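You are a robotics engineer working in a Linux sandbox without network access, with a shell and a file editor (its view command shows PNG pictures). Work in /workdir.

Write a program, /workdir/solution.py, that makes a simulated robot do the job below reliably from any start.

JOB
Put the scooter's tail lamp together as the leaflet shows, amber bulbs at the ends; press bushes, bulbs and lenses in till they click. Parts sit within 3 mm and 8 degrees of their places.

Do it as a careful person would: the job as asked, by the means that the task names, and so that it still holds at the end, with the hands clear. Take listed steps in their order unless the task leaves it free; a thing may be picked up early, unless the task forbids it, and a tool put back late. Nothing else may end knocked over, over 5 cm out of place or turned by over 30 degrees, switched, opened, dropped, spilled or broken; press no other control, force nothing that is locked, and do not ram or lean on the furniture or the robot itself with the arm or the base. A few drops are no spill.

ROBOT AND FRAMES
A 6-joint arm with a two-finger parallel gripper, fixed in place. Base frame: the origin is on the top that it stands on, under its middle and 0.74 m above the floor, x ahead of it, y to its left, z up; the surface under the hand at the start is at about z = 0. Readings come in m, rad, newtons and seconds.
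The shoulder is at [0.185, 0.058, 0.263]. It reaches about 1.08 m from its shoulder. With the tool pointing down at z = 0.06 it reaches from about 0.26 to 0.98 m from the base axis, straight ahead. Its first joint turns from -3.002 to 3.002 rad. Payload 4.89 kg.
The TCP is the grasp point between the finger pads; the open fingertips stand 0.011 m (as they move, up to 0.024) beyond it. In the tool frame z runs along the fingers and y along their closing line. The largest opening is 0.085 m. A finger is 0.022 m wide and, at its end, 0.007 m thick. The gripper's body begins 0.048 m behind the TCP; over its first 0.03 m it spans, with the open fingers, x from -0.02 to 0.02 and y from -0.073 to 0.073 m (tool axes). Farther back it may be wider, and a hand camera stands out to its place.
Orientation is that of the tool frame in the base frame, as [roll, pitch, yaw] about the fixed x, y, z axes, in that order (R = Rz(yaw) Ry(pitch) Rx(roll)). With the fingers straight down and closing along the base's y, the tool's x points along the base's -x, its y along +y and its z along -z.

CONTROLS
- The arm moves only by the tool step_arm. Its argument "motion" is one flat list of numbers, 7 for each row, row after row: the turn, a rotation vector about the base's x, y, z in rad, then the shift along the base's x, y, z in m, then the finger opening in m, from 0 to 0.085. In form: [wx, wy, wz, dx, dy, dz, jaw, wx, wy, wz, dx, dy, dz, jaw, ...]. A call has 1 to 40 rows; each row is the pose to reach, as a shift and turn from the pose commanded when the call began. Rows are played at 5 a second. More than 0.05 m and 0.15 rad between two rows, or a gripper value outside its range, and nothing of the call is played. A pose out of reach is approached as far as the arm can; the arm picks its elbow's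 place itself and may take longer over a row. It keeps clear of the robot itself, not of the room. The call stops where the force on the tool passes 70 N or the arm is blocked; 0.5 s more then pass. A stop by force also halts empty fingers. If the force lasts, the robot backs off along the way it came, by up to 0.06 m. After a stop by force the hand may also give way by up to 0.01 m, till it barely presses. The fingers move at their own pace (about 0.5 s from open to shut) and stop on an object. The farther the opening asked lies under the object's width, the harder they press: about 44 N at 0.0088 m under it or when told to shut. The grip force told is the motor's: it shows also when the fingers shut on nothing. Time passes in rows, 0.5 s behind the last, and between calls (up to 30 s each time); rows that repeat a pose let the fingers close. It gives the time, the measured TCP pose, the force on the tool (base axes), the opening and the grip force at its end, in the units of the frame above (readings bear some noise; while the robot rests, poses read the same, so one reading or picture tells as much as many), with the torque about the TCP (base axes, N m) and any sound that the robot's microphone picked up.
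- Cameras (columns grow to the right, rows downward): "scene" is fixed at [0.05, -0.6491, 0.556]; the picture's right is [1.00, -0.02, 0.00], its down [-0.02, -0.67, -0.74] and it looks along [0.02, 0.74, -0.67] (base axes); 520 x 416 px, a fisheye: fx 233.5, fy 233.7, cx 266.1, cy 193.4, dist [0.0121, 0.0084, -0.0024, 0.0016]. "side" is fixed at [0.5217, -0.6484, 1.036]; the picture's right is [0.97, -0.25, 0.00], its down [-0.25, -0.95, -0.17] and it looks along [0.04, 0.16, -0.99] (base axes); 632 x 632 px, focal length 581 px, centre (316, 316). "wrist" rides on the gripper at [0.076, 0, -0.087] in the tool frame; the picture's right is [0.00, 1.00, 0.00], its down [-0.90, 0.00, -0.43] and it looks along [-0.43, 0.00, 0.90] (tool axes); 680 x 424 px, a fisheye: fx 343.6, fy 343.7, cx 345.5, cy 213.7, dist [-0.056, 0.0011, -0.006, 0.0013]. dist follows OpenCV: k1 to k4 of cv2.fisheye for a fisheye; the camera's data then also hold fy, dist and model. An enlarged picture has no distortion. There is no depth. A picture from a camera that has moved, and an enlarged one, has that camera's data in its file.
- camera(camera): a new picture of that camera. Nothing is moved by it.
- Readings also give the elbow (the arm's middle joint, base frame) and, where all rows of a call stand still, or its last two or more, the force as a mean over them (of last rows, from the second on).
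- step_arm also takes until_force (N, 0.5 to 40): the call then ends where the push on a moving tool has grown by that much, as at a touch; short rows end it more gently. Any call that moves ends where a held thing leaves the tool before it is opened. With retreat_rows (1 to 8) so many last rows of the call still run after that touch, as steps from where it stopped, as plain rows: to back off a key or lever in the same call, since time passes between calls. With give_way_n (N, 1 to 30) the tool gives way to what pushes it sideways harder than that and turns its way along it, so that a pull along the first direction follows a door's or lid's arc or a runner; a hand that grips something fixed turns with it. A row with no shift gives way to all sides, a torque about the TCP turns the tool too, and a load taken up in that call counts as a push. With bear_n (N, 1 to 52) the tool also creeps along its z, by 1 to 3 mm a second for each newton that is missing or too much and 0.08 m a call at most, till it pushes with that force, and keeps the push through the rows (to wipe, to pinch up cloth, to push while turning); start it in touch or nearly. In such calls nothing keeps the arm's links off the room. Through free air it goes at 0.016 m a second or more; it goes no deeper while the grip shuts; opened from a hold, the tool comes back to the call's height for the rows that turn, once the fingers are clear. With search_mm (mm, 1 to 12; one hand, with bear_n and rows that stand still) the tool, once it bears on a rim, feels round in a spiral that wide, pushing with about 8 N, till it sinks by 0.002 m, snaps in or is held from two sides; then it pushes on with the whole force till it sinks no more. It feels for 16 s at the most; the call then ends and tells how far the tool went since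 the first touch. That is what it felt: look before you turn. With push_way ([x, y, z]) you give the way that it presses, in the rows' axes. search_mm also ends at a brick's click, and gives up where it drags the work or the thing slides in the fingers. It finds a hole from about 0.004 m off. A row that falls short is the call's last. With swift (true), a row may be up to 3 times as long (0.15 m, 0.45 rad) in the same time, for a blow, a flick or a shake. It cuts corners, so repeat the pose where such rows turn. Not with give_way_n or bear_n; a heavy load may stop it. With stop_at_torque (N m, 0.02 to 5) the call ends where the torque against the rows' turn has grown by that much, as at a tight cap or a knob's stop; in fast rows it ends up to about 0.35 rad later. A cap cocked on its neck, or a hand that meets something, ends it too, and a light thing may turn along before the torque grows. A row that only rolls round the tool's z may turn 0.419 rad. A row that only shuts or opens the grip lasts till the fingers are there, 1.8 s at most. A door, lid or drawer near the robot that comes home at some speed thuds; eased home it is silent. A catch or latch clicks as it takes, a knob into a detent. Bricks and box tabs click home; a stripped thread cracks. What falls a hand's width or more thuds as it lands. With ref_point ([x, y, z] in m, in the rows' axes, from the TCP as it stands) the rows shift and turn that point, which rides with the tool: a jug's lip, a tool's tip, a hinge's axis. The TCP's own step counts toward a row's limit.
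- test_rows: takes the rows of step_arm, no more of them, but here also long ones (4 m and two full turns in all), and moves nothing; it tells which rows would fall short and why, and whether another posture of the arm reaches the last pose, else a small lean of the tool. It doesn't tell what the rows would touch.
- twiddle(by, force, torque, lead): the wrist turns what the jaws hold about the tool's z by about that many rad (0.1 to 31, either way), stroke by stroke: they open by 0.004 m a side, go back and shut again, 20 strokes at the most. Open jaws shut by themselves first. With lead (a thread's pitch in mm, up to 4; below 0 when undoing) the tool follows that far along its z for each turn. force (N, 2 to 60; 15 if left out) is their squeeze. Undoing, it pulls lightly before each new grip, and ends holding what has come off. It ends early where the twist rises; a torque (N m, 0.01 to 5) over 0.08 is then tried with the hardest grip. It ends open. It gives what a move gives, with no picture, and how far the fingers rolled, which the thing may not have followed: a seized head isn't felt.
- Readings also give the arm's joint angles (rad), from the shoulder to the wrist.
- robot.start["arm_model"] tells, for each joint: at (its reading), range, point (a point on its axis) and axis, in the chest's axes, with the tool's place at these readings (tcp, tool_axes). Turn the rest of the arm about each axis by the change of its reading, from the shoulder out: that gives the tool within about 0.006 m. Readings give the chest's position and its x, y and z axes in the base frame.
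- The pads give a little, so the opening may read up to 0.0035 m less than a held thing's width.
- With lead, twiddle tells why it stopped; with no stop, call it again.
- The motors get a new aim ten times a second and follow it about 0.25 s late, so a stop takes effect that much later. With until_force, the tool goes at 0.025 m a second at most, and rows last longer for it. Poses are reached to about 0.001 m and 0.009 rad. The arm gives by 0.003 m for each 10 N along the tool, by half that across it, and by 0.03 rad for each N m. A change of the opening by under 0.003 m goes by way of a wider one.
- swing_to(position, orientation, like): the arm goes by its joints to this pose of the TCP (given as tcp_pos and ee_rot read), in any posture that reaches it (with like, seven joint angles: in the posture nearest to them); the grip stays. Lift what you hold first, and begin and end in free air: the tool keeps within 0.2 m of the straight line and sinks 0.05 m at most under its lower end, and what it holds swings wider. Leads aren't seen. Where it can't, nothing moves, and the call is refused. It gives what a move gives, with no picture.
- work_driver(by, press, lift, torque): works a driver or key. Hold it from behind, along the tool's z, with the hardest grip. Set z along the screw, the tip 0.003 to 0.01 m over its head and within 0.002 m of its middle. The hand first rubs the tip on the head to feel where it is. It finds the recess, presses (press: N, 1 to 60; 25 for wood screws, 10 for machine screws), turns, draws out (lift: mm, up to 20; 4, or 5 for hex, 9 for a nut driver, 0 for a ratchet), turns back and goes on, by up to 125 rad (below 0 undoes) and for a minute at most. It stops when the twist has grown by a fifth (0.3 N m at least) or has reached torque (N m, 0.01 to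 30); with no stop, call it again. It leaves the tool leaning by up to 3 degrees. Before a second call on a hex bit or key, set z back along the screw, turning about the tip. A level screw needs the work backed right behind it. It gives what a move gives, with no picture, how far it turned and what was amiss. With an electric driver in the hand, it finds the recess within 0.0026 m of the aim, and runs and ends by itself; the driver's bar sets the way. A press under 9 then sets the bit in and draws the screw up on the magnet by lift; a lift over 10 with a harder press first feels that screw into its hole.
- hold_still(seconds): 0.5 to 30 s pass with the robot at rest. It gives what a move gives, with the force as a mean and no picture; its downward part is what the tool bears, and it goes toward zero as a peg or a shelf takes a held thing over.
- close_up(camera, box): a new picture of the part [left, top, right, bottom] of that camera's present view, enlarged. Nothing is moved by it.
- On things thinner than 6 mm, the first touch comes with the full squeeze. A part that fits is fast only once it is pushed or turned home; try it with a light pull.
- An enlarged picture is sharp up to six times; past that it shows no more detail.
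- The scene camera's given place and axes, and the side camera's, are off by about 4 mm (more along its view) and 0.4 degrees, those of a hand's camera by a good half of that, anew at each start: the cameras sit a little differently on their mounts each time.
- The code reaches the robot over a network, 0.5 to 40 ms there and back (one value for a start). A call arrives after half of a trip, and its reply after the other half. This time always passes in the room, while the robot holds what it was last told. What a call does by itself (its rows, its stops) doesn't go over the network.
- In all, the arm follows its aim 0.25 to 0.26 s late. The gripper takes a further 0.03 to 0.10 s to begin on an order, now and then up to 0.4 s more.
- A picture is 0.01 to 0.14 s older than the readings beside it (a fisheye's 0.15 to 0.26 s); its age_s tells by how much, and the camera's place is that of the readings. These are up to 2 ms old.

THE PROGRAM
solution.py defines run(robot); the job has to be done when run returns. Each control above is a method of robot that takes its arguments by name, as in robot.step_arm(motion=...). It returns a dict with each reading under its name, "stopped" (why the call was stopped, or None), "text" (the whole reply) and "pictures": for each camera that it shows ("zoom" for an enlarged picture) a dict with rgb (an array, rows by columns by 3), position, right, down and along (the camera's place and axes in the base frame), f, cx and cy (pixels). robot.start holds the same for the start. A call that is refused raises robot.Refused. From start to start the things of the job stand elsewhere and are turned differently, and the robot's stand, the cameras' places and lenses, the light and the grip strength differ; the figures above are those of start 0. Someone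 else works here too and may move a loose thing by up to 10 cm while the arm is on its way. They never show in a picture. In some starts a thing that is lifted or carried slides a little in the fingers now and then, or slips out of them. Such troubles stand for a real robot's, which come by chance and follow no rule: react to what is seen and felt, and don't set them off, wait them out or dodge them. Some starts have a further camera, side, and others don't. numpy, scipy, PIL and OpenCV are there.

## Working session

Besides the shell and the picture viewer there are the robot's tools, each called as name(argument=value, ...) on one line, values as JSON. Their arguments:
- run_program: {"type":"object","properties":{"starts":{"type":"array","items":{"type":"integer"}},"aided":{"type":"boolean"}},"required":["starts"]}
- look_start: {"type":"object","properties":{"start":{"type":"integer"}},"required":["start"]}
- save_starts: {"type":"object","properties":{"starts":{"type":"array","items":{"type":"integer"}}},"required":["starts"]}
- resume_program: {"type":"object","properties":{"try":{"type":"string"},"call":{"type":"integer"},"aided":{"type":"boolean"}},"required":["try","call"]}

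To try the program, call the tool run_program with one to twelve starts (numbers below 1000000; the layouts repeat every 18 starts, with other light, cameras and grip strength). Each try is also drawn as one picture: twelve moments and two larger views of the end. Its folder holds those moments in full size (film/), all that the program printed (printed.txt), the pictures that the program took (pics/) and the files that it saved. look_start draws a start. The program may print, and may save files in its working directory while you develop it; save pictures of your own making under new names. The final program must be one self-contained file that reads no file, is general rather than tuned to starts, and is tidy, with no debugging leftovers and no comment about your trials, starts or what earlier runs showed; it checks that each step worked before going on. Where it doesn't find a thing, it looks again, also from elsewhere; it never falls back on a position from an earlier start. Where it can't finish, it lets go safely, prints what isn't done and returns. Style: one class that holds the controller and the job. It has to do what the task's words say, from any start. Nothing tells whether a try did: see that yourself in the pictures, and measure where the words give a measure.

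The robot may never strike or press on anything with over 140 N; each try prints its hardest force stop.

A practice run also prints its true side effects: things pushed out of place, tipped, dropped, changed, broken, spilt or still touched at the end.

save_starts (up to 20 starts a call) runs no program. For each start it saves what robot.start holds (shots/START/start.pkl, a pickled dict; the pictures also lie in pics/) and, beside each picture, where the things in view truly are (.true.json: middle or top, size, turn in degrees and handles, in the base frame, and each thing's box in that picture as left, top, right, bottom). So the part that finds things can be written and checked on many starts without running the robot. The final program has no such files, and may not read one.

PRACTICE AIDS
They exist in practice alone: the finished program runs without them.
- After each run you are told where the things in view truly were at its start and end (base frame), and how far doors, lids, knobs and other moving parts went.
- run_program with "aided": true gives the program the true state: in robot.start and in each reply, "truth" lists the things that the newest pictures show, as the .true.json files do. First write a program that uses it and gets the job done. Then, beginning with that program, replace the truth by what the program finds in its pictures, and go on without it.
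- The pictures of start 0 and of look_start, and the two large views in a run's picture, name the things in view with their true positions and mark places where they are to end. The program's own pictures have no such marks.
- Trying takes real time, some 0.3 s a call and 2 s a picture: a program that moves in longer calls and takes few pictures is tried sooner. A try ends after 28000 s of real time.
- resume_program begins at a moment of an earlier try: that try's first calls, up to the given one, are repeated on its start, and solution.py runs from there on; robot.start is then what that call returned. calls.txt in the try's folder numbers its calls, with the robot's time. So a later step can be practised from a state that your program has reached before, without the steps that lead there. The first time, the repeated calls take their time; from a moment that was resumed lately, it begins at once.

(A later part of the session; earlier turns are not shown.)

```bash
cd /workdir && sed -n 430,841p src/60_job.py
```

```text
        return sum(3 * (norm(wrap(poses - failed) * [8, 8, 8, 1, 1, 1]) < 0.3) for failed in self.failed_grasps)

    def grasps(self, part, leans, span):
        """The ways to grip a span of a part with the given leans that leave room for the hand."""
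        handling = HANDLING[part.kind.family]
        plain, by_rim = leans == [0] and is_upright(part), span < part.kind.size[1]
        offsets = [0, 0.002, -0.002] + ([] if plain else [0.0045, -0.0045])
        offsets += [0.01, -0.01] if by_rim or hides_rim(part) else []
        depths = (0.0045, 0.0) if by_rim else (handling.depth,) if plain else (handling.depth, 0.0025)
        options = itertools.product(holds_on(part, span, plain), leans, offsets, depths)
        *contact, heading, roll, skew, cost, lean, offset, depth = np.array([(*way, *more) for way, *more in options]).T
        depth = np.minimum(depth, contact[2] - 0.0008)
        turns = Rotation.from_euler("ZXY", np.column_stack([heading, roll, -lean]))
        poses = np.column_stack([*contact, turns.as_euler("ZYX") * [1, -1, 1]])
        pads = np.column_stack([offset, 0 * offset, fingertip(span) - depth - abs(skew) * span / 2])
        poses[:, :3] -= (tool_axes(poses) @ pads[..., None])[..., 0]
        cost += 0.1 * self.wrist_turn(poses) + abs(lean) + abs(roll) + 2 * by_rim
        cost += 150 * abs(offset) + 200 * (handling.depth - depth) + self.retry_cost(poses)
        enters = tool_axes(poses)[..., 2] @ part.axes[:, 2] < (-0.6 if by_rim else np.inf)
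        closed = np.where(enters & self.posture(raised(poses, 0.045)).reached, self.room(poses, span), -1)
        found = []
        for spare, extra in ((0.013, 0), (0.008, 0.4)):
            gaps = np.minimum(closed, self.room(poses, span + spare))
            costs = cost + extra + 350 * np.maximum(0.006 - gaps, 0)
            found += [Record(pose=poses[i], span=span, opening=span + spare, squeeze=handling.squeeze, cost=costs[i])
                      for i in np.nonzero(gaps > 0.0005)[0]]
        return found

    def nips(self, part):
        """The ways to nip a part that has fallen into a well: for each orientation of the hand, the surest one."""
        pad = np.array([[x, y, -back] for x in np.linspace(-0.011, 0.011, 7) for y in (0, 0.007)
                        for back in (0, 0.005, 0.01, 0.016, 0.024)])
        found = []
        for heading, lean in itertools.product(np.arange(24) * np.pi / 24, (0, 0.25, -0.25, 0.5, -0.5, 0.75, -0.75)):
            axes = tool_axes(np.array([0, 0, 0, heading, lean, 0]))
            tips, spans, doubt = nips_on(part, axes)

            def gaps(spare):
                finger = pad + (spans[:, None, None] + spare) * [0, 0.5, 0]
                points = tips[:, None] + np.hstack([finger, finger * [1, -1, 1]]) @ axes.T
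                return clearance_in_wells(points, self.seated).min(1)

            for spare, extra in ((0.004, 0), (0.002, 0.5)) if len(tips) else ():
                least = np.minimum(gaps(spare), gaps(-0.001))
                costs = doubt + extra + 0.3 * abs(lean) + np.interp(least, (-0.002, 0, 0.001, 0.003), (8, 2, 0.7, 0))
                i = costs.argmin()
                found += [Record(pose=np.r_[tips[i] - fingertip(spans[i]) * axes[:, 2], *way, 0], span=spans[i],
                                 opening=spans[i] + spare, squeeze=0.0035, cost=costs[i],
                                 note=(round(least[i] * 1e3, 1), round(doubt[i], 2), round(tips[i][2] * 1e3, 1)),  #D
                                 )
                          for way in ((heading, lean), (heading + np.pi, -lean)) if least[i] > -0.001]
        poses = np.reshape([nip.pose for nip in found], (-1, 6))
        for nip, more in zip(found, 0.1 * self.wrist_turn(poses) + self.retry_cost(poses) / 3):
            nip.cost += more
        return list(itertools.compress(found, self.room(poses, 0.025, with_tips=False) > 0.002))

    def choose_grasp(self, part):
        """A grasp from which the part can be put in, or else one for setting it down where it is easier to take."""
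        self.rechart(without=part)
        width, resting_costs = part.kind.size[1], {}
        for leans in ([0], LEANS) if is_upright(part) and len(self.failed_grasps) < 3 else (LEANS,):
            grasps = self.grasps(part, leans, width)
            if part.kind.line and leans is LEANS:
                grasps += self.grasps(part, leans, 2 * part.kind.line)
            for grasp in grasps if leans is LEANS else []:
                held = squared_up(seen_from(grasp.pose, part))
                key = tuple(np.round(np.r_[held.position * 1000, held.axes[:, 2] * 30]))
                if key not in resting_costs:
                    resting_costs[key] = resting_pose(held, grasp.span)[0]
                grasp.cost += resting_costs[key]
            grasps += self.nips(part) if leans is LEANS and is_in_well(part) else []
            grasps = sorted((grasp for grasp in grasps if np.isfinite(grasp.cost)), key=lambda grasp: grasp.cost)
            with suppress(Setback):
                lifted = np.array([raised(grasp.pose, 0.002) for grasp in grasps])
                return grasps[self.first_way(lifted, width + 0.013, 0.045)[0]]
        return None

    def mind_grip(self):
        """Notices a part that has left the fingers."""
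        if not self.held:
            return
        felt_to_leave = "left the tool" in (self.reply["stopped"] or "")
        give = 0.001 if felt_to_leave else min(self.squeeze - 0.0012, 0.004)
        if self.reply["opening"] < self.span - min(give, self.span / 2):
            self.last_seen = self.dropped_at = middle_of(carried_at(self.pose, self.held))
            self.held = None
            raise Setback("it slipped out of the fingers")

    def pick(self, part, grasp):
        """Takes hold of a part, after a last look from just above it."""
        kind, self.span, self.squeeze, partly = part.kind, grasp.span, grasp.squeeze, grasp.span != part.kind.size[1]
        lowest_finger = (finger_points(grasp.opening) @ tool_axes(grasp.pose).T)[:, 2].min() + grasp.pose[2]
        above = top_of(part) + 0.016 - lowest_finger
        self.rechart()
        start = self.travel(drawn_back(grasp.pose, above), grasp.opening)
        view = self.zoom(middle_of(part), kind.size[0] * 1.3 + 0.03)
        now = fit_part(part, [view], (0.003, 0.003, 1e-5, 1e-4, 1e-4, 0.05))
        self.debug_part("pregrasp", now, [view], part)  #D
        if now.score < 0.5 or norm(middle_of(now) - middle_of(part)) > 0.003:
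            raise Setback("it is no longer where it was")
        self.settle(start)
        if (self.line(drawn_back(grasp.pose, 0.004), 0.005, until_force=5)
                or self.line(grasp.pose, 0.002, until_force=5)):
            self.debug_met(part, grasp)  #D
            if self.pose[2] - grasp.pose[2] > 0.002:
                self.line(start, 0.008)
                raise Setback("a finger met something")
        else:
            self.settle(grasp.pose, 0.001)
        if kind.family == "seal":
            # The pad that arrives first tips a seal, so it is centred and freed again before it is gripped.
            self.set_jaw(self.span + 0.0002)
            self.set_jaw(self.span + 0.0035)
            if middle_of(part)[2] < 0.0035 or partly:
                self.line(raised(self.pose, -0.004), 0.0005, until_force=1.5)
        self.set_jaw(self.span - self.squeeze)
        self.forget(part)
        if is_on_bench(part):
            self.signs[2] += block_of(body_of(part)) > 0
        self.held = seen_from(self.pose, part) if partly else pinched(seen_from(self.pose, part))
        print("  grip", (1e3 * (self.pose - grasp.pose)[:3]).round(1), self.reply["opening"], self.reply["grip_force"], "held", (middle_of(self.held) * 1e3).round(1))  #D
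        self.mind_grip()
        self.rechart()
        self.rise(0.026 if is_in_well(part) else 0.012)
        self.mind_grip()

    def look_in_hand(self):
        """Measures how the part sits in the fingers now."""
        expected = carried_at(self.pose, self.held)
        view = self.zoom(middle_of(expected), expected.kind.size[0] * 1.3 + 0.03)
        tool = tool_axes(self.pose)
        steady = fit_part(expected, [view], (0.002, 0.0003, 1e-5, 1e-4, 1e-4, 1e-4), tool, (0.002, 0.001))
        slides = [moved(expected, np.r_[tool @ [x, 0, z], 0, 0, 0])
                  for x in (0, -0.006, 0.006) for z in (0, 0.006, 0.012)]
        fits = [fit_part(guess, [view], (0.005, 0.0005, 0.005, 0.01, 0.2, 0.01), tool) for guess in slides]
        free = max(fits, key=lambda fit: fit.score - 10 * norm(fit.position - expected.position))
        self.debug_held(view, expected, steady, free)  #D
        best = free if free.score > steady.score + 0.21 and free.score > 0.6 else steady
        if best.score > 0.5:
            self.held = squared_up(seen_from(self.pose, best))

    def let_go(self):
        """Opens a little, draws the fingers up clear of the part and gives the part as it was left."""
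        part, self.held = carried_at(self.pose, self.held), None
        self.set_jaw(self.span + 0.008)
        self.rise(0.025)
        self.last_seen = middle_of(part)
        return part

    def free_spots(self, kind):
        """Places on the bench, the handiest first, where a part can stand and be taken from straight above."""
        spots = GRID[::10, ::10].reshape(-1, 3).astype(float)
        spots = spots[self.layers[0][::10, ::10].ravel() > kind.size[0] / 2 + 0.04]
        ways = sum(self.room(poses_over(spots, 0.04, quarter * np.pi / 2), WIDEST) > 0.012 for quarter in range(4))
        usable = (ways >= 3) & (abs(apart(spots, self.shoulder()) - 0.62) < 0.22)
        return ranked(spots, norm(spots - self.pose[:3]) + 0.5 * norm(spots), usable)[:150]

    def set_down(self):
        """Puts the held part on a free spot of the bench, upright if the hand allows."""
        self.look_in_hand()
        _, pose = resting_pose(self.held, self.span)
        if pose is None:
            pose = raised(self.pose * [0, 0, 1, 0, 1, 1], -bottom_of(carried_at(self.pose, self.held)))
        spots, angles = self.free_spots(self.held.kind), np.arange(12) * np.pi / 6
        poses = np.reshape([np.r_[spot + about_z(angle) @ pose[:3], pose[3] + angle, pose[4:]]
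                            for spot in spots for angle in angles], (-1, 6))
        usable = self.room(raised(poses, 0.015), self.jaw + 0.015) > 0.012
        cost = apart(poses, self.pose) + 0.5 * norm(poses[:, :2]) + 0.03 * self.wrist_turn(poses)
        for lean in () if is_upright(carried_at(pose, self.held)) else (0.8, -0.8):
            cost += self.room(poses_over(poses, 0.05, poses[:, 3], lean), self.jaw + 0.015) < 0.012
        goal = raised(self.travel(raised(ranked(poses, cost, usable), 0.015)), -0.015)
        print("  set down at", goal.round(3))  #D
        self.line(raised(goal, 0.003), 0.004, until_force=4)
        self.line(raised(goal, -0.003), 0.0008, until_force=2.5)
        self.mind_grip()
        print("  touched", (1e3 * (self.pose - goal)[:3]).round(1), self.reply["wrist_force"])  #D
        part = self.let_go()
        part.score = 2.0
        self.believe(part)

    def shifts_to_the_open(self, part):
        """Level shifts that take a part past its neighbours, those that leave it easiest to grip first."""
        edge, middle = along_edges(body_of(part)), middle_of(part)
        layer = self.layers[0 if is_on_bench(part) else np.searchsorted(LEVELS, bottom_of(part)) + 1]
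        shifts = np.concatenate([ring(length, 0, 24) for length in (0.02, 0.04, 0.06)])
        gaps = np.array([sample(layer, cells_of(edge + shifts[:, None] * share)) for share in np.linspace(0, 1, 7)])
        from_things = sample(self.layers[0], cells_of(edge + shifts[:, None])).min(1)
        from_walls = sample(np.minimum(self.layers[-4], self.layers[-1]), cells_of(middle + shifts)[None])[0]
        beyond_reach = apart(middle + shifts, self.shoulder()) - 0.85
        worth = np.minimum(from_things, 0.02) + np.minimum(from_walls, 0.11) - np.maximum(beyond_reach, 0)
        unhindered = (gaps > np.minimum(gaps[0] - 0.001, 0.004)).all((0, 2))
        return ranked(shifts, 0.1 * norm(shifts) - worth, unhindered)

    def tips_on(self, point):
        """Poses, the most upright first, that have the lowest corner of the closed fingertips at a point."""
        leans, rolls = (0, 0.25, 0.4, 0.5, 0.6, 0.7, 0.8), (0, 0.25, -0.25, 0.5, -0.5, 0.7, -0.7)
        poses = np.pad(list(itertools.product(np.arange(48) * np.pi / 24, leans, rolls)), ((0, 0), (3, 0)))
        axes = tool_axes(poses)
        tips = np.column_stack([-np.sign(axes[:, 2, :2].round(3)) * [0.011, 0.0075], np.full(len(poses), fingertip(0))])
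        poses[:, :3] = point - (axes @ tips[..., None])[..., 0]
        cost = poses[:, 4] + 1.5 * abs(poses[:, 5]) + 0.05 * self.wrist_turn(poses)
        return ranked(poses, cost, self.room(raised(poses, 0.006), 0) > 0.003)[:300]

    def drag(self, part):
        """Draws a part toward the open with the closed fingertips, behind a round one and on top of any other.
        Tells whether there was a way to."""
        if is_over_lamp(middle_of(part)):
            return False
        on_top, rakes = self.tips_on(np.r_[middle_of(part)[:2], top_of(part)]), is_round(part.kind)
        for shift in self.shifts_to_the_open(part):
            poses = shifted(on_top, -0.008 * unit(shift)) if rakes else on_top
            low = raised(poses, -0.004 if rakes else 0.006)
            passed = [raised(poses, 0.03), low, shifted(low, shift / 2), shifted(low, shift)]
            usable = np.minimum.reduce([self.room(stage, 0) for stage in passed]) > 0.003
            if usable.any():
                self.rechart()
                start = self.travel(raised(poses[usable], 0.012), 0)
                print("  drag", start.round(3), shift.round(3))  #D
                self.line(raised(start, -0.017 if rakes else -0.04), 0.002, until_force=2.5)
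                print("  down", (1e3 * (self.pose - start)[:3]).round(1), self.reply["wrist_force"])  #D
                bearing = {} if rakes else {"bear_n": 4, "push_way": [0, 0, -1]}
                self.line(shifted(self.pose, shift), 0.003, **bearing)
                print("  drawn", (1e3 * (self.pose - start)[:3]).round(1), self.reply["wrist_force"])  #D
                self.rise(start[2] + 0.01 - self.pose[2])
                part.position = part.position + 0.8 * shift
                self.last_seen = middle_of(part)
                return True
        return False

    # ------------------------------------------------------------ putting in

    def clicks_due(self):
        return sum(HANDLING[part.kind.family].clicks for part in self.seated)

    def feel_in(self, goal, width):
        """Lowers the held part into its seat, feeling round where it bears on the rim. Tells whether it went in."""
        handling, clicks = HANDLING[self.held.kind.family], self.clicks
        to_rim = handling.rim - handling.release

        def is_in():
            self.mind_grip()
            return self.clicks > clicks if handling.clicks else self.pose[2] - goal[2] < 0.0045

        if not self.line(raised(goal, to_rim + 0.003), 0.005, until_force=4):
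            self.settle(raised(goal, to_rim + 0.003))
        self.mind_grip()
        if not handling.clicks:
            self.line(raised(goal, 0.0015), 0.0012, until_force=1.5)
            print("  lowered to", (1e3 * (self.pose - goal)[:3]).round(1), self.reply["wrist_force"])  #D
        for _ in range(3):
            before = self.pose
            if not is_in():
                self.stay(8, bear_n=handling.push, search_mm=width, push_way=[0, 0, -1])
                print("  search", width, "from", (1e3 * (before - goal)[:3]).round(1), "to", (1e3 * (self.pose - goal)[:3]).round(1), self.clicks, self.reply["wrist_force"], self.reply["opening"], str(self.reply["stopped"])[:30])  #D
            if before[2] - self.pose[2] < 0.0015:
                break
        return is_in() or self.pose[2] - goal[2] < (0.3 * to_rim if handling.clicks else 0.0055)

    def put_in(self, seat):
        """Brings the held part into its seat, with the fingers where there is room for them, and lets it go there."""
        family = self.held.kind.family
        seat, hover = np.r_[seat[:2], HANDLING[family].release], HANDLING[family].hover - HANDLING[family].release
        headings = np.array([0, np.pi]) + (np.pi / 2 if family == "bush" else 0)
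        poses = np.array([pose_holding(self.held, seat, heading) for heading in headings])
        gaps = self.room(raised(poses, 0.004), self.jaw + 0.008)
        cost = 0.1 * self.wrist_turn(poses) - 300 * np.minimum(gaps, 0.002)
        self.travel(raised(ranked(poses, cost, gaps > -1), hover))
        heading = headings[abs(wrap(headings - self.pose[3])).argmin()]
        for width in (2, 4, 6):
            self.look_in_hand()
            goal = pose_holding(self.held, seat, heading)
            if np.hypot(goal[4], goal[5]) > 0.25:
                raise Setback("it sits askew in the fingers")
            self.settle(raised(goal, hover), 0.001)
            if self.feel_in(goal, width):
                self.let_go()
                return
            self.rise(goal[2] + hover - self.pose[2])
            self.mind_grip()
        raise Setback("it would not go in")

    def measure_seat(self, ideal):
        """How the part in or on a seat lies; None if none is seen there."""
        hanging = [moved(ideal, np.r_[UP * 0.003 - way * 0.002, np.cross(way, UP) * 0.09]) for way in ring(1, 0, 8)]
        on_rim = [moved(ideal, np.r_[shift, 0, 0, 0]) for shift in ring(0.004, 0.006, 8)]
        guesses, fits = [ideal] + hanging + on_rim, []
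        for views in self.pairs_of_views(middle_of(ideal), ideal.kind.size[0] + 0.05):
            fits += [fit_part(guess, views, ON_SEAT, reaches=(0.002, 0.0015, 0.001)) for guess in guesses]
            part = max(fits, key=lambda fit: fit.score - 5 * norm(fit.position - ideal.position))
            self.debug_part("seat", part, views, ideal)  #D
            if part.score > 0.83:
                break
        return part if part.score > 0.65 else None

    def touch_top(self, part, opening, force):
        """Brings the fingertips down on a part till they bear with a force. Gives the pose that they came from."""
        top = np.r_[middle_of(part)[:2], top_of(part) + fingertip(opening)]
        poses = np.array([[*top, quarter * np.pi / 2, 0, 0] for quarter in range(0, 4, 2 if opening else 1)])
        self.rechart()
        start = self.travel(raised(ranked(poses, self.wrist_turn(poses), self.posture(poses).reached), 0.016), opening)
        self.settle(raised(start, -0.012))
        self.line(raised(start, -0.024), 0.001, until_force=force)
        return start

    def press(self, part):
        """Presses on a part's top with the closed fingertips."""
        start = self.touch_top(part, 0, HANDLING[part.kind.family].push)
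        print("  pressed", part.kind.name, (1e3 * (self.pose - start)[2] + 16).round(1), self.clicks)  #D
        self.rise(start[2] - self.pose[2])

    def nudge(self, part, ideal):
        """Slides a part that hangs on its collar toward its place, with a fingertip bearing on each side of its rim."""
        way = (middle_of(ideal) - middle_of(part)) * [1, 1, 0]
        way -= 0.0015 * unit(part.axes[:, 2] * [1, 1, 0]) * (part.axes[2, 2] < 0.9993)
        start = self.touch_top(part, part.kind.size[1] - 0.0045, 2)
        goal = shifted(self.pose, way)
        self.play(np.vstack([steps(self.pose, goal, 0.0006)] + [goal] * 5), bear_n=3, push_way=[0, 0, -1])
        print("  nudged", (1e3 * way).round(1), (1e3 * (self.pose - start)[:3]).round(1), self.reply["wrist_force"])  #D
        self.rise(start[2] - self.pose[2])

    def confirm(self, ideal):
        """Whether a part is home in its seat: heard to click, or seen there. Helps one that is nearly home."""
        clicks = HANDLING[ideal.kind.family].clicks
        for attempt in range(5):
            if clicks and self.clicks > self.clicks_due():
                return True
            part = self.measure_seat(ideal)
            if part is None:
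                return False
            if is_home(part, ideal) and (attempt >= 2 or not clicks):
                return True
            if clicks and apart(middle_of(part), middle_of(ideal)) > 0.0025:
                break
            if clicks:
                self.press(part)
            else:
                self.nudge(part, ideal)
        self.believe(part)
        return False

    def count_in(self, ideal):
        """Counts a part as done, and presses again on any that was heard to come loose."""
        self.seated.append(ideal)
        family = ideal.kind.family
        for part in self.seated[::-1]:
            if self.clicks < self.clicks_due() and part.kind.family == family and HANDLING[family].clicks:
                with suppress(Setback):
                    self.press(part)
        self.clicks = self.clicks_due()

    def fit_one(self, kind, seat):
        """Brings one part of a kind to a seat, starting over from a new look after any setback."""
        ideal = Record(kind=kind, position=np.array(seat), axes=np.eye(3))
        self.last_seen, self.failed_grasps = None, []
        for _ in range(16):
            try:
                left_at_seat = self.last_seen is not None and apart(self.last_seen, ideal.position) < 0.01
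                if self.held:
                    self.set_down()
                elif left_at_seat and self.confirm(ideal):
                    return self.count_in(ideal)
                part = self.find(kind)
                self.last_seen = middle_of(part)
                if is_home(part, ideal):
                    self.forget(part)
                    return self.count_in(ideal)
                grasp = self.choose_grasp(part)
                if (grasp is None or (kind.family == "lens" and grasp.cost > 2.5)) and self.drag(part):
                    continue
                if grasp is None:
                    raise Setback("there is no way to grip or move it")
                print("  grasp", "RIM" if grasp.span < 0.01 else "", grasp.pose.round(3), round(grasp.opening, 3), round(grasp.cost, 2), vars(grasp).get("note", ""))  #D
                self.failed_grasps.append(grasp.pose)
                self.pick(part, grasp)
                self.failed_grasps.pop()
                if abs(grasp.pose[4:]).max() < 0.15 and is_upright(part) and grasp.span == kind.size[1]:
                    self.put_in(ideal.position)
            except Lost:
                raise
            except (Setback, self.robot.Refused) as setback:
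                print(f"{kind.name}: {setback}; trying again")
                if isinstance(setback, Hemmed):
                    self.back_off()
        raise Setback(f"the {kind.name} could not be put in")

    def withdraw(self):
        """Puts down whatever is still held and takes the hand well up."""
        for step in ([self.set_down] if self.held else []) + [lambda: self.rise(max(0.18 - self.pose[2], 0))]:
            try:
                step()
            except (Setback, self.robot.Refused):
                if self.held:
                    self.line(raised(self.pose, -self.pose[2]), 0.004, until_force=3)
                    self.let_go()

    def work(self):
        tasks = [(kind, seat) for kind in KINDS for seat in kind.seats]
        try:
            self.find_lamp()
            self.search(np.zeros(3), 0.42)
            print("FOUND", [(part.kind.name, round(part.score, 2)) for part in self.loose if part.score < 0.8], len(self.loose))  #D
            for kind, seat in tasks:
                print("==", kind.name, seat[0], self.reply["clock"])  #D
                self.fit_one(kind, seat)
            print("The lamp is put together.")
        except (Setback, self.robot.Refused) as setback:
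            print(f"Stopped: {setback}. Not in place:", ", ".join(kind.name for kind, _ in tasks[len(self.seated):]))
        self.withdraw()


def run(robot):
    LampAssembler(robot).work()
```

```bash
cd /workdir && cat src/40_parts.py && cat dev/well.py && cat dev/wells.py && cat dev/wres.sh
```

```text
# ---------------------------------------------------------------- finding parts

# For each look: the contrast of a fair edge, the least by which a part stands out, and its least tone.
LOOKS = {"blue": (0.15, 0.2, 0.4), "amber": (0.12, 0.15, 0.9), "red": (0.15, 0.2, 0.55), "pale": (0.06, 0.04, -0.15)}
# How far a part may be from a guess: three shifts and three turns.
ON_BENCH, ON_SEAT = (0.01, 0.01, 1e-5, 1e-4, 1e-4, 0.3), (0.002, 0.002, 0.002, 0.05, 0.05, 0.05)
# The tilts that are tried for a part that has fallen.
LEANING, OVERTURNED = (0.3, 0.6, 0.85, 1.1, 1.3), (3.1, 2.85, 2.6)


def bench_tint(view, middle):
    """The commonest colour around the lamp."""
    colours = sample(blur(view.rgb, 1), project(view, plane(middle[:2] - 0.25, middle[:2] + 0.25, 0.004, 0)), 0.0)
    colours = colours[colours.mean(-1) > 45] + 8
    warmth = np.log(colours[:, 0] / colours[:, 2])
    counts, bounds = np.histogram(warmth, np.arange(-1, 1, 0.02))
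    return np.median(colours[abs(warmth - bounds[np.convolve(counts, [1, 2, 1], "same").argmax()] - 0.01) < 0.03], 0)


def with_tones(view, tint):
    """The view with an image for each look (the bench is near zero in them) and a mask of what the hand leaves open."""
    balanced = (blur(view.rgb, 0.7) + 8) / tint
    grey = balanced.mean(-1)
    red, green, blue = cv2.split(balanced / grey[..., None])
    warm, light = red - blue, np.log(grey)
    like_bench = (abs(warm) < 0.05) & (light > -0.8)
    light -= np.median(light[like_bench]) if like_bench.any() else 0
    tones = {"warm": warm, "light": light, "pale": np.maximum(light - 0.5 * abs(warm), -0.5), "blue": -warm,
             "amber": np.minimum(2.1 * (red - green), 2.6 * (green - blue)), "red": red - 2 * green + blue}
    sight = np.zeros(warm.shape, np.uint8)
    sight[4:-4, 4:-4] = 1
    finger = finger_points(view.opening)
    knuckle = np.concatenate([finger[-24:], corners(0.04, 0.024, -0.055) + [0, 0.063, 0]])
    for piece in (finger[:32], finger[:32] * [1, -1, 1], knuckle, knuckle * [1, -1, 1], corners(0.06, 0.15, -0.05)):
        pixels = project(view, piece @ view.tool.T + view.tcp)
        cv2.fillConvexPoly(sight, cv2.convexHull(np.int32(pixels)), 0)
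    return changed(view, tones=tones, sight=cv2.erode(sight, disc(4)).astype(np.float32))


def outline(view, part, count=64):
    """Points of a part's model that show as edges in a view, and their outward normals in the picture."""
    pieces = face_of(part).pieces
    pixels = [project(view, placed(part, piece)).astype(np.float32) for piece in pieces]
    hulls = [cv2.convexHull(cloud, returnPoints=False)[:, 0] for cloud in pixels]
    points, normals = [], []
    for piece, cloud, hull in list(zip(pieces, pixels, hulls))[:1 if part.kind.family == "bulb" else None]:
        loop = np.append(hull, hull[0])
        sides = np.diff(cloud[loop], axis=0)
        lengths = np.r_[0, np.cumsum(norm(sides))]
        stops = (np.arange(count) + 0.5) / count * lengths[-1]
        along = np.stack([np.interp(stops, lengths, column) for column in piece[loop].T], -1)
        bare = np.ones(count, bool)
        for other, other_hull in zip(pixels, hulls):
            if other is not cloud:
                bare &= [cv2.pointPolygonTest(other[other_hull], tuple(pixel), True) < -1
                         for pixel in project(view, placed(part, along))]
        points.append(along[bare])
        normals.append(unit(sides[np.searchsorted(lengths, stops) - 1][bare]) @ [[0, -1], [1, 0]])
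        count //= 2
    return np.concatenate(points), np.concatenate(normals)


def match_edges(view, part, reach):
    """The part's outline in sight, each point with its normal, the nearest edge and how distinct that is (0 to 1)."""
    points, normals = outline(view, part)
    pixels = project(view, placed(part, points))
    shown = sample(view.sight, pixels[None], 0.0)[0] > 0.5
    scale = view.f[0] / max((middle_of(part) - view.position) @ view.axes[2], 0.03)
    if is_in_well(part):
        rays = unit(view.position - placed(part, points)) * np.arange(0.002, 0.026, 0.002)[:, None, None]
        shown &= clearance_in_wells(placed(part, points) + rays).min(0) > 0.0003
    shown &= shown.sum() >= 8
    spots, contrast = pixels[shown], np.zeros(0)
    if shown.any():
        line = face_of(part).line
        ridge = line and line * scale
        spots, contrast = find_edges(view.tones[part.kind.look], spots, normals[shown], max(reach * scale, 1.5), ridge)
    return Record(view=view, points=points[shown], normals=normals[shown], spots=spots, scale=scale,
                  weights=np.clip(contrast / LOOKS[part.kind.look][0] - 0.5, 0, 1), share=shown.mean())


def edge_gaps(match, part):
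    """How far each edge lies from the model, in millimetres."""
    misses = project(match.view, placed(part, match.points)) - match.spots
    return (misses * match.normals).sum(1) / match.scale * 1000


def fit_part(guess, views, spread, frame=np.eye(3), reaches=(0.004, 0.003, 0.0015, 0.001)):
    """Moves a part's model onto the edges in the views. `spread` tells how far it may be off: three shifts and three
    turns, along the axes of `frame`. Of several views, each may be a little off on its own as well.
    The result has a score: the share of its outline that is borne out."""
    count = 6 + 2 * len(views) * (len(views) > 1)
    bases = np.zeros((len(views), 6, count))
    bases[..., :6] = np.kron(np.eye(2), frame) * spread
    for i, view in enumerate(views if count > 6 else []):
        bases[i, :3, 6 + 2 * i:8 + 2 * i] = 0.0005 * view.axes[:2].T

    def matched(x, reach):
        return [match_edges(view, moved(guess, basis @ x), reach) for view, basis in zip(views, bases)]

    def gaps(x):
        return [edge_gaps(match, moved(guess, basis @ x)) for match, basis in zip(matches, bases)]

    change = np.zeros(count)
    for reach in reaches:
        matches = matched(change, reach)
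        weights, now = np.concatenate([match.weights for match in matches]), np.concatenate(gaps(change))
        slopes = np.stack([(np.concatenate(gaps(change + 0.01 * step)) - now) / 0.01 for step in np.eye(count)], -1)
        step = np.zeros(count)
        for _ in range(5):
            trust = weights / (1 + ((now + slopes @ step) / (250 * reach)) ** 2)
            step = -np.linalg.solve(slopes.T * trust @ slopes + np.eye(count), slopes.T * trust @ now + change)
        change = change + step
    matches = matched(change, 0.001)
    part = moved(guess, bases[0, :, :6] @ change[:6])
    part.scores = [(match.weights * np.exp(-(gap / (0.5 + 700 / match.scale)) ** 2)).sum() / max(len(gap), 1)
                   for match, gap in zip(matches, gaps(change))]
    part.score = min(part.scores) - 0.02 * (change[6:] ** 2).sum()
    part.share = min(match.share for match in matches)
    return part


def from_above(view, tone, grid):
    """A tone of the view at the cells of a level grid, with zero where they are out of sight."""
    pixels = project(view, grid)
    return sample(view.tones[tone], pixels, 0.0) * (sample(view.sight, pixels, 0.0) > 0.5)


def round_spots(image, least):
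    """Cells of a millimetre image with a patch about as wide as a bush or a bulb, as (row, column, yaw)."""
    image = blur(image, 1.5)
    score = blur(cv2.erode(image, disc(4)) - cv2.morphologyEx(image, cv2.MORPH_OPEN, np.ones((25, 25), np.uint8)), 2)
    return [(row, column, 0.0) for row, column in zip(*peaks(score, 15, least))][:8]


def oblong_spots(image, kind, least):
    """Cells of a millimetre image where an oblong part's patch or rim shows, as (row, column, yaw)."""
    length, width = (int(1000 * size) for size in kind.size[:2])
    if kind.line:
        length, width = (round(2000 * half) for half in kind.pieces[0][0, :2])
    best, yaws = np.full(image.shape, -1, np.float32), np.zeros(image.shape, np.float32)
    side = int(np.hypot(*image.shape))
    for degrees in range(0, 90 if length == width else 180, 5):
        warp = cv2.getRotationMatrix2D((image.shape[1] / 2, image.shape[0] / 2), degrees, 1)
        warp[:, 2] += (side - np.array(image.shape[::-1])) / 2
        turned = cv2.warpAffine(image, warp, (side, side))
        if kind.line:
            sides = []
            for axis, span, gap in ((0, length, width), (1, width, length)):
                lines = cv2.blur(turned, (span - 14, 2) if axis == 0 else (2, span - 14))
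                lines -= (np.roll(lines, 3, axis) + np.roll(lines, -3, axis)) / 2
                sides += [np.roll(lines, gap // 2, axis), np.roll(lines, -gap // 2, axis)]
            score = np.minimum.reduce(sides)
        else:
            score = 2 * cv2.blur(turned, (length, width)) - 1.6 * cv2.blur(turned, (length + 24, width + 24))
        score = cv2.warpAffine(score, warp, image.shape[::-1], flags=cv2.WARP_INVERSE_MAP | cv2.INTER_LINEAR)
        yaws[score > best] = np.radians(degrees)
        best = np.maximum(best, score)
    return [(row, column, yaws[row, column]) for row, column in zip(*peaks(best, 31, least))][:4]


def postures(kind, yaw):
    """The ways a part may rest on the bench or in its holder, as (axes, height of its bottom), upright first."""
    ways = [(about_z(yaw), 0.009 if kind.family == "seal" else 0.0)]
    ways += {"bush": [(about_y(np.pi), 0.0)], "bulb": [(np.eye(3), 0.007)], "seal": [(about_z(yaw), 0.0)],
             "lens": [(about_z(yaw + more), 0.0) for more in (0.3, -0.3, 0.6, -0.6)]}.get(kind.family, [])
    return ways + [(about_z(angle) @ about_y(tilt), 0.0)
                   for tilt in LYING.get(kind.family, ()) for angle in np.arange(8) * np.pi / 4]


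def guess_at(kind, view, point, axes, height):
    """A part whose bulk lies on the ray from the camera through a point, its lowest point at a given height."""
    bulk = axes @ kind.pieces[0].mean(0)
    level = height + bulk[2] - bottom_of(Record(kind=kind, position=np.zeros(3), axes=axes))
    on_ray = view.position + (point - view.position) * (level - view.position[2]) / (point[2] - view.position[2])
    return Record(kind=kind, position=on_ray - bulk, axes=axes)


def has_colour(view, part):
    """Whether the inside of a patch-like part has its kind's colour."""
    piece = part.kind.pieces[0]
    pixels = project(view, placed(part, (piece + piece.mean(0)) / 2))[None]
    tones = {name: np.percentile(sample(tone, pixels), 70) for name, tone in view.tones.items()}
    if part.kind.look == "pale":
        return bool(part.kind.line) or (abs(tones["warm"]) < 0.3 and tones["pale"] > LOOKS["pale"][2])
    return tones[part.kind.look] > LOOKS[part.kind.look][2]


def spot_parts(view, kind, around, radius, lift=0.0):
    """For each spot within about `radius` of a place where a view may show a part of a kind, the postures that
    fit there, best first. The parts are taken to rest `lift` over the bench."""
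    height = kind.pieces[0][:, 2].mean() + lift + (0.006 if kind.family == "seal" else 0)
    grid = plane(around[:2] - radius - kind.size[0] * 0.7, around[:2] + radius + kind.size[0] * 0.7, 0.001, height)
    image, (_, least, tone) = from_above(view, kind.look, grid), LOOKS[kind.look]
    if kind.look != "pale":
        image = np.clip(image - tone + 0.3, 0, 0.7)
    found = []
    for row, column, yaw in round_spots(image, least) if is_round(kind) else oblong_spots(image, kind, least):
        fits = []
        for axes, level in postures(kind, yaw):
            fits.append(fit_part(guess_at(kind, view, grid[row, column], axes, level + lift), [view], ON_BENCH))
            if (fits[0].score < 0.25 and is_round(kind)) or not has_colour(view, fits[0]):
                break
        fits = [part for part in fits if part.score > 0.45 and part.share > 0.6 and has_colour(view, part)]
        found += [sorted(fits, key=merit, reverse=True)] if fits else []
    return found


def merit(part):
    return part.score + 0.05 * is_upright(part)


def edge_maps(image, kind, count):
    """For each of `count` outward directions, how distinctly (0 to 1) a millimetre image shows a part's edge nearby."""
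    rows, columns = np.mgrid[-8:9, -8:9]
    maps = []
    for x, y, _ in ring(1, 0, count):
        across, along = columns * x + rows * y, rows * x - columns * y
        bands = [np.exp(-((across - offset) / 0.8) ** 2) * (abs(along) < 6) for offset in (-2.7, -1.2, 0, 1.2, 2.7)]
        bands = [band / band.sum() for band in bands]
        kernel = bands[2] - (bands[0] + bands[4]) / 2 if kind.line else bands[1] - bands[3]
        contrast = cv2.filter2D(image, -1, kernel)
        contrast = cv2.dilate(abs(contrast) if kind.line == 0 else contrast, disc(1))
        maps.append(np.tanh(np.maximum(contrast, 0) / LOOKS[kind.look][0] / 1.5))
    return np.array(maps)


def spot_leaning(view, kind, around, radius, lift, tilts, seated):
    """Guesses at an oblong part near a place that has one of some tilts, its bottom `lift` over the bench."""
    middle, margin = np.r_[around[:2], lift + 0.02], round(kind.size[0] * 1000)
    grid = plane(middle[:2] - radius - margin / 1000, middle[:2] + radius + margin / 1000, 0.001, middle[2])
    offset = 1000 * (view.position - middle)
    overhead = Record(position=view.position, axes=np.diag([1, 1, -1]), f=offset[2], centre=offset[:2], dist=None)
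    unexplained = np.ones(grid.shape[:2], np.uint8)
    for part in seated:
        cells = np.int32(project(overhead, placed(part, part.kind.pieces[0])) + len(grid) / 2)
        cv2.polylines(unexplained, [cv2.convexHull(cells)], True, int(part.kind.look != kind.look), 5)
    face = face_of(Record(kind=kind, axes=about_y(tilts[0])))
    maps = edge_maps(from_above(view, kind.look, grid), face, 24) * unexplained
    size, found = len(grid) - 2 * margin, []
    spins = np.arange(4 if is_square(kind) else 8) * np.pi / 8
    for azimuth, tilt, spin in itertools.product(np.arange(36) * np.pi / 18, tilts, spins):
        guess = guess_at(kind, view, middle, about_z(azimuth) @ about_y(tilt) @ about_z(spin), lift)
        points, normals = outline(overhead, guess, 24)
        cells = np.round(project(overhead, placed(guess, points))).astype(int).clip(-margin, margin) + margin
        ways = np.round(np.arctan2(normals[:, 1], normals[:, 0]) / (2 * np.pi) * len(maps)).astype(int)
        score = sum(maps[way, row:row + size, column:column + size] for way, (column, row) in zip(ways, cells)) / 24
        found.append((score.max(), grid[margin:, margin:][divmod(score.argmax(), size)], guess.axes))
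    guesses = []
    for score, point, axes in sorted(found, key=lambda match: -match[0])[:150]:
        swing = turn(np.cross(unit(middle - view.position), unit(point - view.position)))
        guess = guess_at(kind, view, point, swing @ axes, lift)
        guess.rough = score  #D
        if score > 0.5 and not any(apart(guess.position, other.position) < 0.006
                                   and guess.axes[:, 2] @ other.axes[:, 2] > 0.96 for other in guesses):
            guesses.append(guess)
    return guesses[:10]


def is_among(part, others):
    return any(other.kind is part.kind and apart(middle_of(part), middle_of(other)) < 0.012 for other in others)


def best_fit(guesses, views, tilt, seated):
    """Of the guesses that two views bear out once they are fitted, the best one, or None."""
    fits = []
    for guess in guesses:
        part = fit_part(guess, views, (0.005, 0.005, 0.005, tilt, tilt, 0.2))
        least = (0.75 if max(part.scores) > 0.87 else 0.8) if part.kind.line else 0.7 if is_round(part.kind) else 0.6
        if part.score > least and height_of(part) > -0.003 and not is_among(part, seated):
            fits.append((merit(part) - 20 * abs(middle_of(part)[2] - middle_of(guess)[2]), part))
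    return max(fits, key=lambda fit: fit[0], default=(0, None))[1]


def locate_resting(kind, views, around, radius, seated):
    """The pose of a part near a place that rests much as it would on the bare bench, or None."""
    for lift in (0.0, 0.012, 0.024, 0.036, 0.05):
        guesses = [part for view in views for fits in spot_parts(view, kind, around, radius, lift) for part in fits[:5]]
        part = best_fit(guesses, views, 0.02, seated) or best_fit(guesses, views, 0.3, seated)
        if part and height_of(part) < (0.0025 if is_upright(part) or is_in_well(part) else 0.005):
            return fit_part(moved(part, np.r_[0, 0, -height_of(part), 0, 0, 0]), views, ON_BENCH)
        if part:
            return part
    return None


def locate(kind, views, around, radius, seated):
    """The pose of a loose part near a place that two views agree on, or None."""
    found = [locate_resting(kind, views, around, radius, seated)]
    ranges = [] if is_round(kind) else [LEANING, OVERTURNED] if kind.family == "reflector" else [LEANING]
    for lift, tilts in itertools.product((0.0, 0.018, 0.036), ranges):
        if not any(part and part.score > 0.87 for part in found):
            guesses = sum((spot_leaning(view, kind, around, radius, lift, tilts, seated) for view in views), [])
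            found.append(best_fit(guesses, views, 0.3, seated))
    return max(filter(None, found), key=merit, default=None)


def along_rest(view, part):
    """A seal with its x along the wooden rest under it, so that its sides at +y and -y overhang."""
    def wood_under_sides(way):
        strips = np.array([[x, y, 0] for x in (-0.012, 0, 0.012) for y in (-0.0235, 0.0235)])
        return sample(view.tones["warm"], project(view, placed(way, strips))[None]).mean()

    ways = [part, changed(part, axes=part.axes @ about_z(np.pi / 2))]
    return min(ways, key=wood_under_sides) if is_square(part.kind) else part

import random, inspect
class Done(Exception): pass
class Welling(Debugged):
    """Practice only: lets a round part fall over the wells."""
    staged = False
    def stage(self, kind):
        self.staged = False
        for _ in range(6):
          with suppress(Setback):
            if self.held: self.set_down()
            part = self.find(kind); self.last_seen = middle_of(part)
            grasp = self.choose_grasp(part)
            if grasp is None:
                if self.drag(part): continue
                return None
            self.pick(part, grasp)
            x, y = self.dice.uniform(-.1, .1), self.dice.uniform(-.021, .021)
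            pose = self.pose * [0, 0, 1, 0, 1, 1]; pose = raised(pose, self.dice.uniform(.05, .065) + .012 * (kind.family == 'bulb') - bottom_of(carried_at(pose, self.held)))
            poses = np.array([pose + [x, y, 0, h * np.pi / 4, 0, 0] for h in range(8)])
            self.travel(ranked(poses, self.wrist_turn(poses), self.room(poses, .04) > 0.004))
            self.held = None; self.set_jaw(self.span + .016); self.stay(2)
            print('  DROPPED at', round(x * 1e3), round(y * 1e3), 'call', self.robot.calls)
            self.dropped_at = np.array([x, y, .05]); self.staged = True; self.first = True
            return True
    def find(self, kind):
        if self.staged and self.first: self.last_seen, self.first = self.dropped_at, False
        part = super().find(kind)
        if self.staged and not is_over_lamp(middle_of(part)): print('  OUT'); raise Done
        return part
    def put_in(self, seat): self.set_down()
def make(robot): return Welling(Counting(robot))
def go(job):
    job.dice = random.Random(SEED + int(job.reply["tcp_pos"][1] * 1e4))
    job.find_lamp(); job.search(np.zeros(3), 0.42)
    kind = KINDS[KIND]
    if KIND:
        for k in KINDS[1:3]:
            for seat in k.seats: Debugged.put_in, Welling.put_in = LampAssembler.put_in, LampAssembler.put_in; job.fit_one(k, seat)
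        Welling.put_in = lambda self, seat: self.set_down()
    for k in range(ROUNDS):
        print('\n== round', k)
        job.kind_now = kind; job.last_seen = None; job.failed_grasps = []
        try:
            if job.stage(kind): job.fit_one(kind, (0, .3, 0))
        except Done: pass
        except Setback as s: print('GAVE UP', s); break
    job.withdraw()
SEED, KIND, ROUNDS = 1, 0, 4
import sys,re,glob
for d in sorted(glob.glob('runs/%s_*'%sys.argv[1])):
    T=open(d+'/trace.txt').read()
    for sec in T.split('\n== round')[1:]:
        after=sec.split('DROPPED')[-1]; out=[]
        for l in after.split('\n'):
            if 'examined NONE' in l: out.append('none')
            elif 'examined' in l:
                m=re.search(r'\] \[(.*?)\] z \[(.*?)\]',l); e=re.search(r'err \[(.*?)\] tilt (\d+)',l)
                out.append('(%s t%d%s)'%(','.join(str(round(float(x))) for x in m[1].split()),round(__import__('math').degrees(__import__('math').acos(float(m[2].split()[2])))),'/%s e%s'%(e[2],','.join(e[1].split())) if e else ''))
            elif 'grasp' in l and 'pregrasp' not in l: out.append('NIP'+re.sub('np.float64| |[()]','',l[l.index('('):]) if '(' in l else 'g')
            elif '  grip' in l: out.append('o%.1f'%(1e3*float(l.split(']')[1].split()[0])))
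            elif 'set down' in l: out.append('down')
            elif ' drag' in l: out.append('drag')
            elif 'trying again' in l: out.append('<%s>'%l.split(': ')[1][:14])
            elif 'GAVE UP' in l or 'Error' in l or 'OUT' in l: out.append(l.strip())
        print(d[5:],sec[:2],' '.join(out)[:int(sys.argv[2])] if 'DROPPED' in sec else '----'+sec[-200:])
#!/bin/bash
# dev/wres.sh RUN STATE KIND : go on from a staged drop
cat dev/well.py > tmp/res.py; cat >> tmp/res.py <<F
def make(robot):
    job = restored(robot, '$1', $2); job.__class__ = Welling; job.log = []; job.staged = job.first = True; job.squeeze = None
    return job
def go(job):
    print('\n== round 0\n DROPPED')
    try: job.fit_one(KINDS[${3:-0}], (0, .3, 0))
    except Done: pass
    except Setback as s: print('GAVE UP', s)
    job.withdraw()
F
dev/build.sh debug tmp/res.py
```

```bash
cd /workdir && cat dev/t43.py dev/t45.py dev/t46.py; cat dev/off.py; ls runs | tail -30
```

```text
import sys; sys.path.insert(0,'dev')
exec(open('dev/t42.py').read().split("def fpts")[0])
job=offline('053_start0',103); job.seated=[]; job.reply['joint angles']=list(job.reply['joint angles'])
import time
for p in REAL:
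    t=time.time(); job.rechart(); g=sorted(job.nips(p),key=lambda g:g.cost)
    print((middle_of(p)*1e3).round(),p.axes[:,2].round(1),len(g),'%.1fs'%(time.time()-t),*[(np.degrees(x.pose[3:5]).round().tolist(),round(x.span*1e3,1),round((x.opening-x.span)*1e3),round(x.cost,2),[float(v) for v in x.note]) for x in g[:1]])
import sys; sys.path.insert(0,'dev')
exec(open('dev/t44.py').read().split("if __name__")[0])
import re,time
def cases(runs):
    seen=[]
    for run in runs:
        V=views_of(run); T=open(f'runs/{run}/trace.txt').read()
        for m in re.finditer(r'examined (?:NONE )?\[(\d+), (\d+)\]',T):
            a,b=V[int(m[1])],V[int(m[2])]
            for t in a.truth:
                if NAMES.get(t['name']) is KIND and abs(t['p'][0])<.106 and abs(t['p'][1])<.025:
                    px=[project(v,t['p']) for v in (a,b)]
                    if all((abs(p-340)<280).all() for p in px) and not any(r==run and norm(p-t['p'])<.0015 and abs(tl-t['tilt'])<5 and n==(a.f[0]>1200) for r,p,tl,n in seen):
                        seen.append((run,t['p'],t['tilt'],a.f[0]>1200)); yield run,a,b,t
KIND=KINDS[0]
if __name__=='__main__':
    runs=[d[5:] for d in sorted(glob.glob('runs/05[34]_*'))]; E=[]; bad=[]; t0=time.time()
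    for run,a,b,t in cases(runs):
        vs=[loaded(a),loaded(b)]; p=locate(KIND,vs,t['p'],0.012,[])
        if p is None: print(run,a.file[-12:-9],b.file[-12:-9],(t['p']*1e3).round(),t['tilt'],'NONE'); bad.append((a,b,t,None)); continue
        e=(middle_of(p)-t['p'])*1e3; dt=np.degrees(np.arccos(p.axes[2,2].clip(-1,1)))-t['tilt']; E.append(np.r_[e,dt])
        if norm(e)>1.6 or abs(dt)>8: print(run,a.file[-12:-9],b.file[-12:-9],(t['p']*1e3).round(),t['tilt'],e.round(1),round(dt),np.round(p.scores,2)); bad.append((a,b,t,p))
    print(len(E),'found',len(bad),'bad; rms',np.sqrt(np.mean(np.square(E),0)).round(2),'mean',np.mean(E,0).round(2),'%.0fs'%(time.time()-t0))
    ims=[]
    for a,b,t,p in bad[:12]:
        for v in (a,b):
            v=loaded(v); c=project(v,t['p']); r=v.f[0]/norm(v.position-t['p'])*.018; k=125/r
            M=np.array([[k,0,125-k*c[0]],[0,k,125-k*c[1]]]); im=cv2.warpAffine((255*(v.rgb/255)**.7).astype(np.uint8),M,(250,250),flags=cv2.INTER_CUBIC)
            if p:
                m=match_edges(v,p,.001)
                for q,w in zip(project(v,placed(p,m.points)),m.weights): cv2.circle(im,tuple(np.int32((q-.5)*k+M[:,2])),1,(255,int(255*w),0),-1)
            ims.append(im)
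    ims+=[np.zeros((250,250,3),np.uint8)]*(-len(ims)%6)
    if ims: Image.fromarray(np.vstack([np.hstack(ims[i:i+6]) for i in range(0,len(ims),6)])).save('tmp/v.png')
import sys; sys.path.insert(0,'dev')
exec(open('dev/t45.py').read().split("if __name__")[0])
R={}
for run in [d[5:] for d in sorted(glob.glob('runs/05[34]_*'))]:
    V=views_of(run); T=open(f'runs/{run}/trace.txt').read()
    for m in list(re.finditer(r'examined \[(\d+), (\d+)\] \[(.*?)\] z \[(.*?)\]',T))[:5]:
        mid=np.array(m[3].split(),float)/1e3; z=unit(np.array(m[4].split(),float)); y=unit(np.cross(z,[.3,.5,.1]))
        p=Record(kind=KIND,position=mid-z*.009,axes=np.stack([np.cross(y,z),y,z],-1))
        for v in (loaded(V[int(m[1])]),):
            p=fit_part(p,[v],ON_BENCH); mt=match_edges(v,p,.001); g=edge_gaps(mt,p); P=mt.points; r=np.hypot(P[:,0],P[:,1]); ok=mt.weights>.5
            for name,sel in (('head side',(r>.008)&(P[:,2]>.0095)&(P[:,2]<.0165)),('stem side',(r<.005)&(P[:,2]>.001)&(P[:,2]<.008)),('head top',(P[:,2]>.017)),('stem tip',P[:,2]<.0005),('underside',(r>.005)&(P[:,2]<.009))):
                if (sel&ok).sum()>2: R.setdefault((bool(is_in_well(p)),abs(z[2])>.9,name),[]).append(np.median(g[sel&ok]))
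for k in sorted(R): print(k,len(R[k]),np.round([np.mean(R[k]),np.std(R[k])],2))
# offline: a restored job with a fake robot
import sys,pickle; sys.path.insert(0,'dev')
src=''.join(open(f).read() for f in sorted(__import__('glob').glob('src/*.py')))+open('dev/debug.py').read()
exec(compile(src,'src','exec'))
class Fake:
    Refused=KeyError
    def __init__(s,start): s.start=pickle.load(open('shots/%d/start.pkl'%start,'rb'))
    def test_rows(s,**k): return {'text':''}
def offline(run,call):
    job=restored(Fake(int(run.split('start')[1])%18),run,call); job.failed_grasps=[]
    job.pose=np.array([0,-.1,.2,job.pose[3],0,0]); return job
def stood(kind,xy,axes,z=0):
    p=Record(kind=kind,position=np.zeros(3),axes=axes,score=1); p.position=np.r_[xy,0]-middle_of(p)*[1,1,0]+UP*(z-body_of(p)[:,2].min()); return p
def add_tones(v,t): vars(v).update(vars(with_tones(v,t))); return v
051_start107
051_start108
051_start109
051_start110
051_start111
051_start112
051_start113
052_start114
052_start115
052_start116
052_start117
052_start118
052_start119
052_start120
052_start121
052_start122
053_start0
053_start1
053_start2
053_start3
053_start4
053_start5
053_start6
053_start7
054_start0
054_start1
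054_start2
054_start4
054_start5
055_start4
```

```bash
cd /workdir && cat dev/t44.py | head -40; sed -i 's/exec(open(.dev\/t45.py.).read().split("if __name__")\[0\])/exec(open("dev\/t45.py").read().split("\\nif __name__")[0])/' dev/t46.py; head -3 dev/t46.py; OMP_NUM_THREADS=1 timeout 500 python3 dev/t46.py
```

```text
import sys; sys.path.insert(0,'dev')
exec(open('dev/off.py').read())
from PIL import Image
import glob
def views_of(run):
    L=pickle.load(open(f'runs/{run}/log.pkl','rb')); fs=sorted(f for f in glob.glob(f'runs/{run}/pics/*.png') if '/000_' not in f)
    F=about_z(L['yaw']); o=L['middle']; out=[]
    for e,f in zip(L['log'],([''] + fs)[-len(L['log']):]):
        p=e['picture']; u,_,vt=np.linalg.svd(np.array([p['right'],p['down'],p['along']]))
        v=Record(file=f,position=(p['position']-o)@F,axes=u@vt@F,f=np.array([p['f'],p.get('fy',p['f'])]),centre=np.array([p['cx'],p['cy']]),dist=p.get('dist'),tcp=(e['tcp']-o)@F,tool=F.T@Rotation.from_euler('xyz',e['rot']).as_matrix(),opening=e['jaw'],tint=L['tint'],
                 truth=[dict(t,p=(np.array(t['centre'])-o)@F) for t in e['truth'] or []])
        out.append(remounted(v,L['error']))
    return out
def loaded(v): return with_tones(changed(v,rgb=np.array(Image.open(v.file).convert('RGB')).astype(np.float32)),v.tint)
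if __name__=='__main__':
    v=[v for v in views_of('055_start4') if '259_' in v.file][0]
    def back(px,x):
        d=np.r_[(np.array(px)*680/500-v.centre)/v.f,1]@v.axes@v.tool; c=(v.position-v.tcp)@v.tool
        p=c+d*(x-c[0])/d[0]; return (round((abs(p[1])-v.opening/2)*1e3,1), round((fingertip(v.opening)-p[2])*1e3,1))
    for name,px,xs in (('pad tip outer',(146,219),[.011]),('pad tip inner',(185,219),[.011]),('pad top outer',(112,355),[.011]),('R pad tip outer',(358,220),[.011]),('holder',(113,248),[.011,.0085,.0067,.005]),('R holder',(390,248),[.011,.0085,.0067,.005]),('holder mid',(95,286),[.011,.0085,.0067]),('R mid',(408,287),[.011,.0085,.0067]),('holder up',(70,365),[.0067]),('R up',(432,365),[.0067])):
        print(name,[back(px,x) for x in xs])
    Image.open(v.file).convert('RGB').crop((60,260,620,560)).resize((1400,750),Image.BICUBIC).point(lambda v:int(255*(v/255)**.6)).save('tmp/v.png')
import sys; sys.path.insert(0,'dev')
exec(open("dev/t45.py").read().split("\nif __name__")[0])
R={}
(False, np.False_, 'head side') 6 [-0.11  0.11]
(False, np.False_, 'head top') 6 [-0.14  0.03]
(False, np.False_, 'stem side') 6 [-0.1   0.03]
(False, np.False_, 'stem tip') 6 [-0.27  0.16]
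(False, np.False_, 'underside') 6 [-0.79  0.09]
(False, np.True_, 'head side') 1 [-0.04  0.  ]
(False, np.True_, 'head top') 26 [-0.07  0.02]
(False, np.True_, 'stem tip') 1 [0.69 0.  ]
(False, np.True_, 'underside') 1 [-0.07  0.  ]
(True, np.False_, 'head side') 12 [-0.16  0.14]
(True, np.False_, 'head top') 12 [-0.05  0.1 ]
(True, np.False_, 'stem side') 11 [-0.35  0.13]
(True, np.False_, 'stem tip') 12 [0.04 0.32]
(True, np.False_, 'underside') 12 [-0.28  0.27]
(True, np.True_, 'head side') 4 [-0.22  0.11]
(True, np.True_, 'head top') 12 [-0.2   0.06]
(True, np.True_, 'underside') 9 [-0.17  0.1 ]
```

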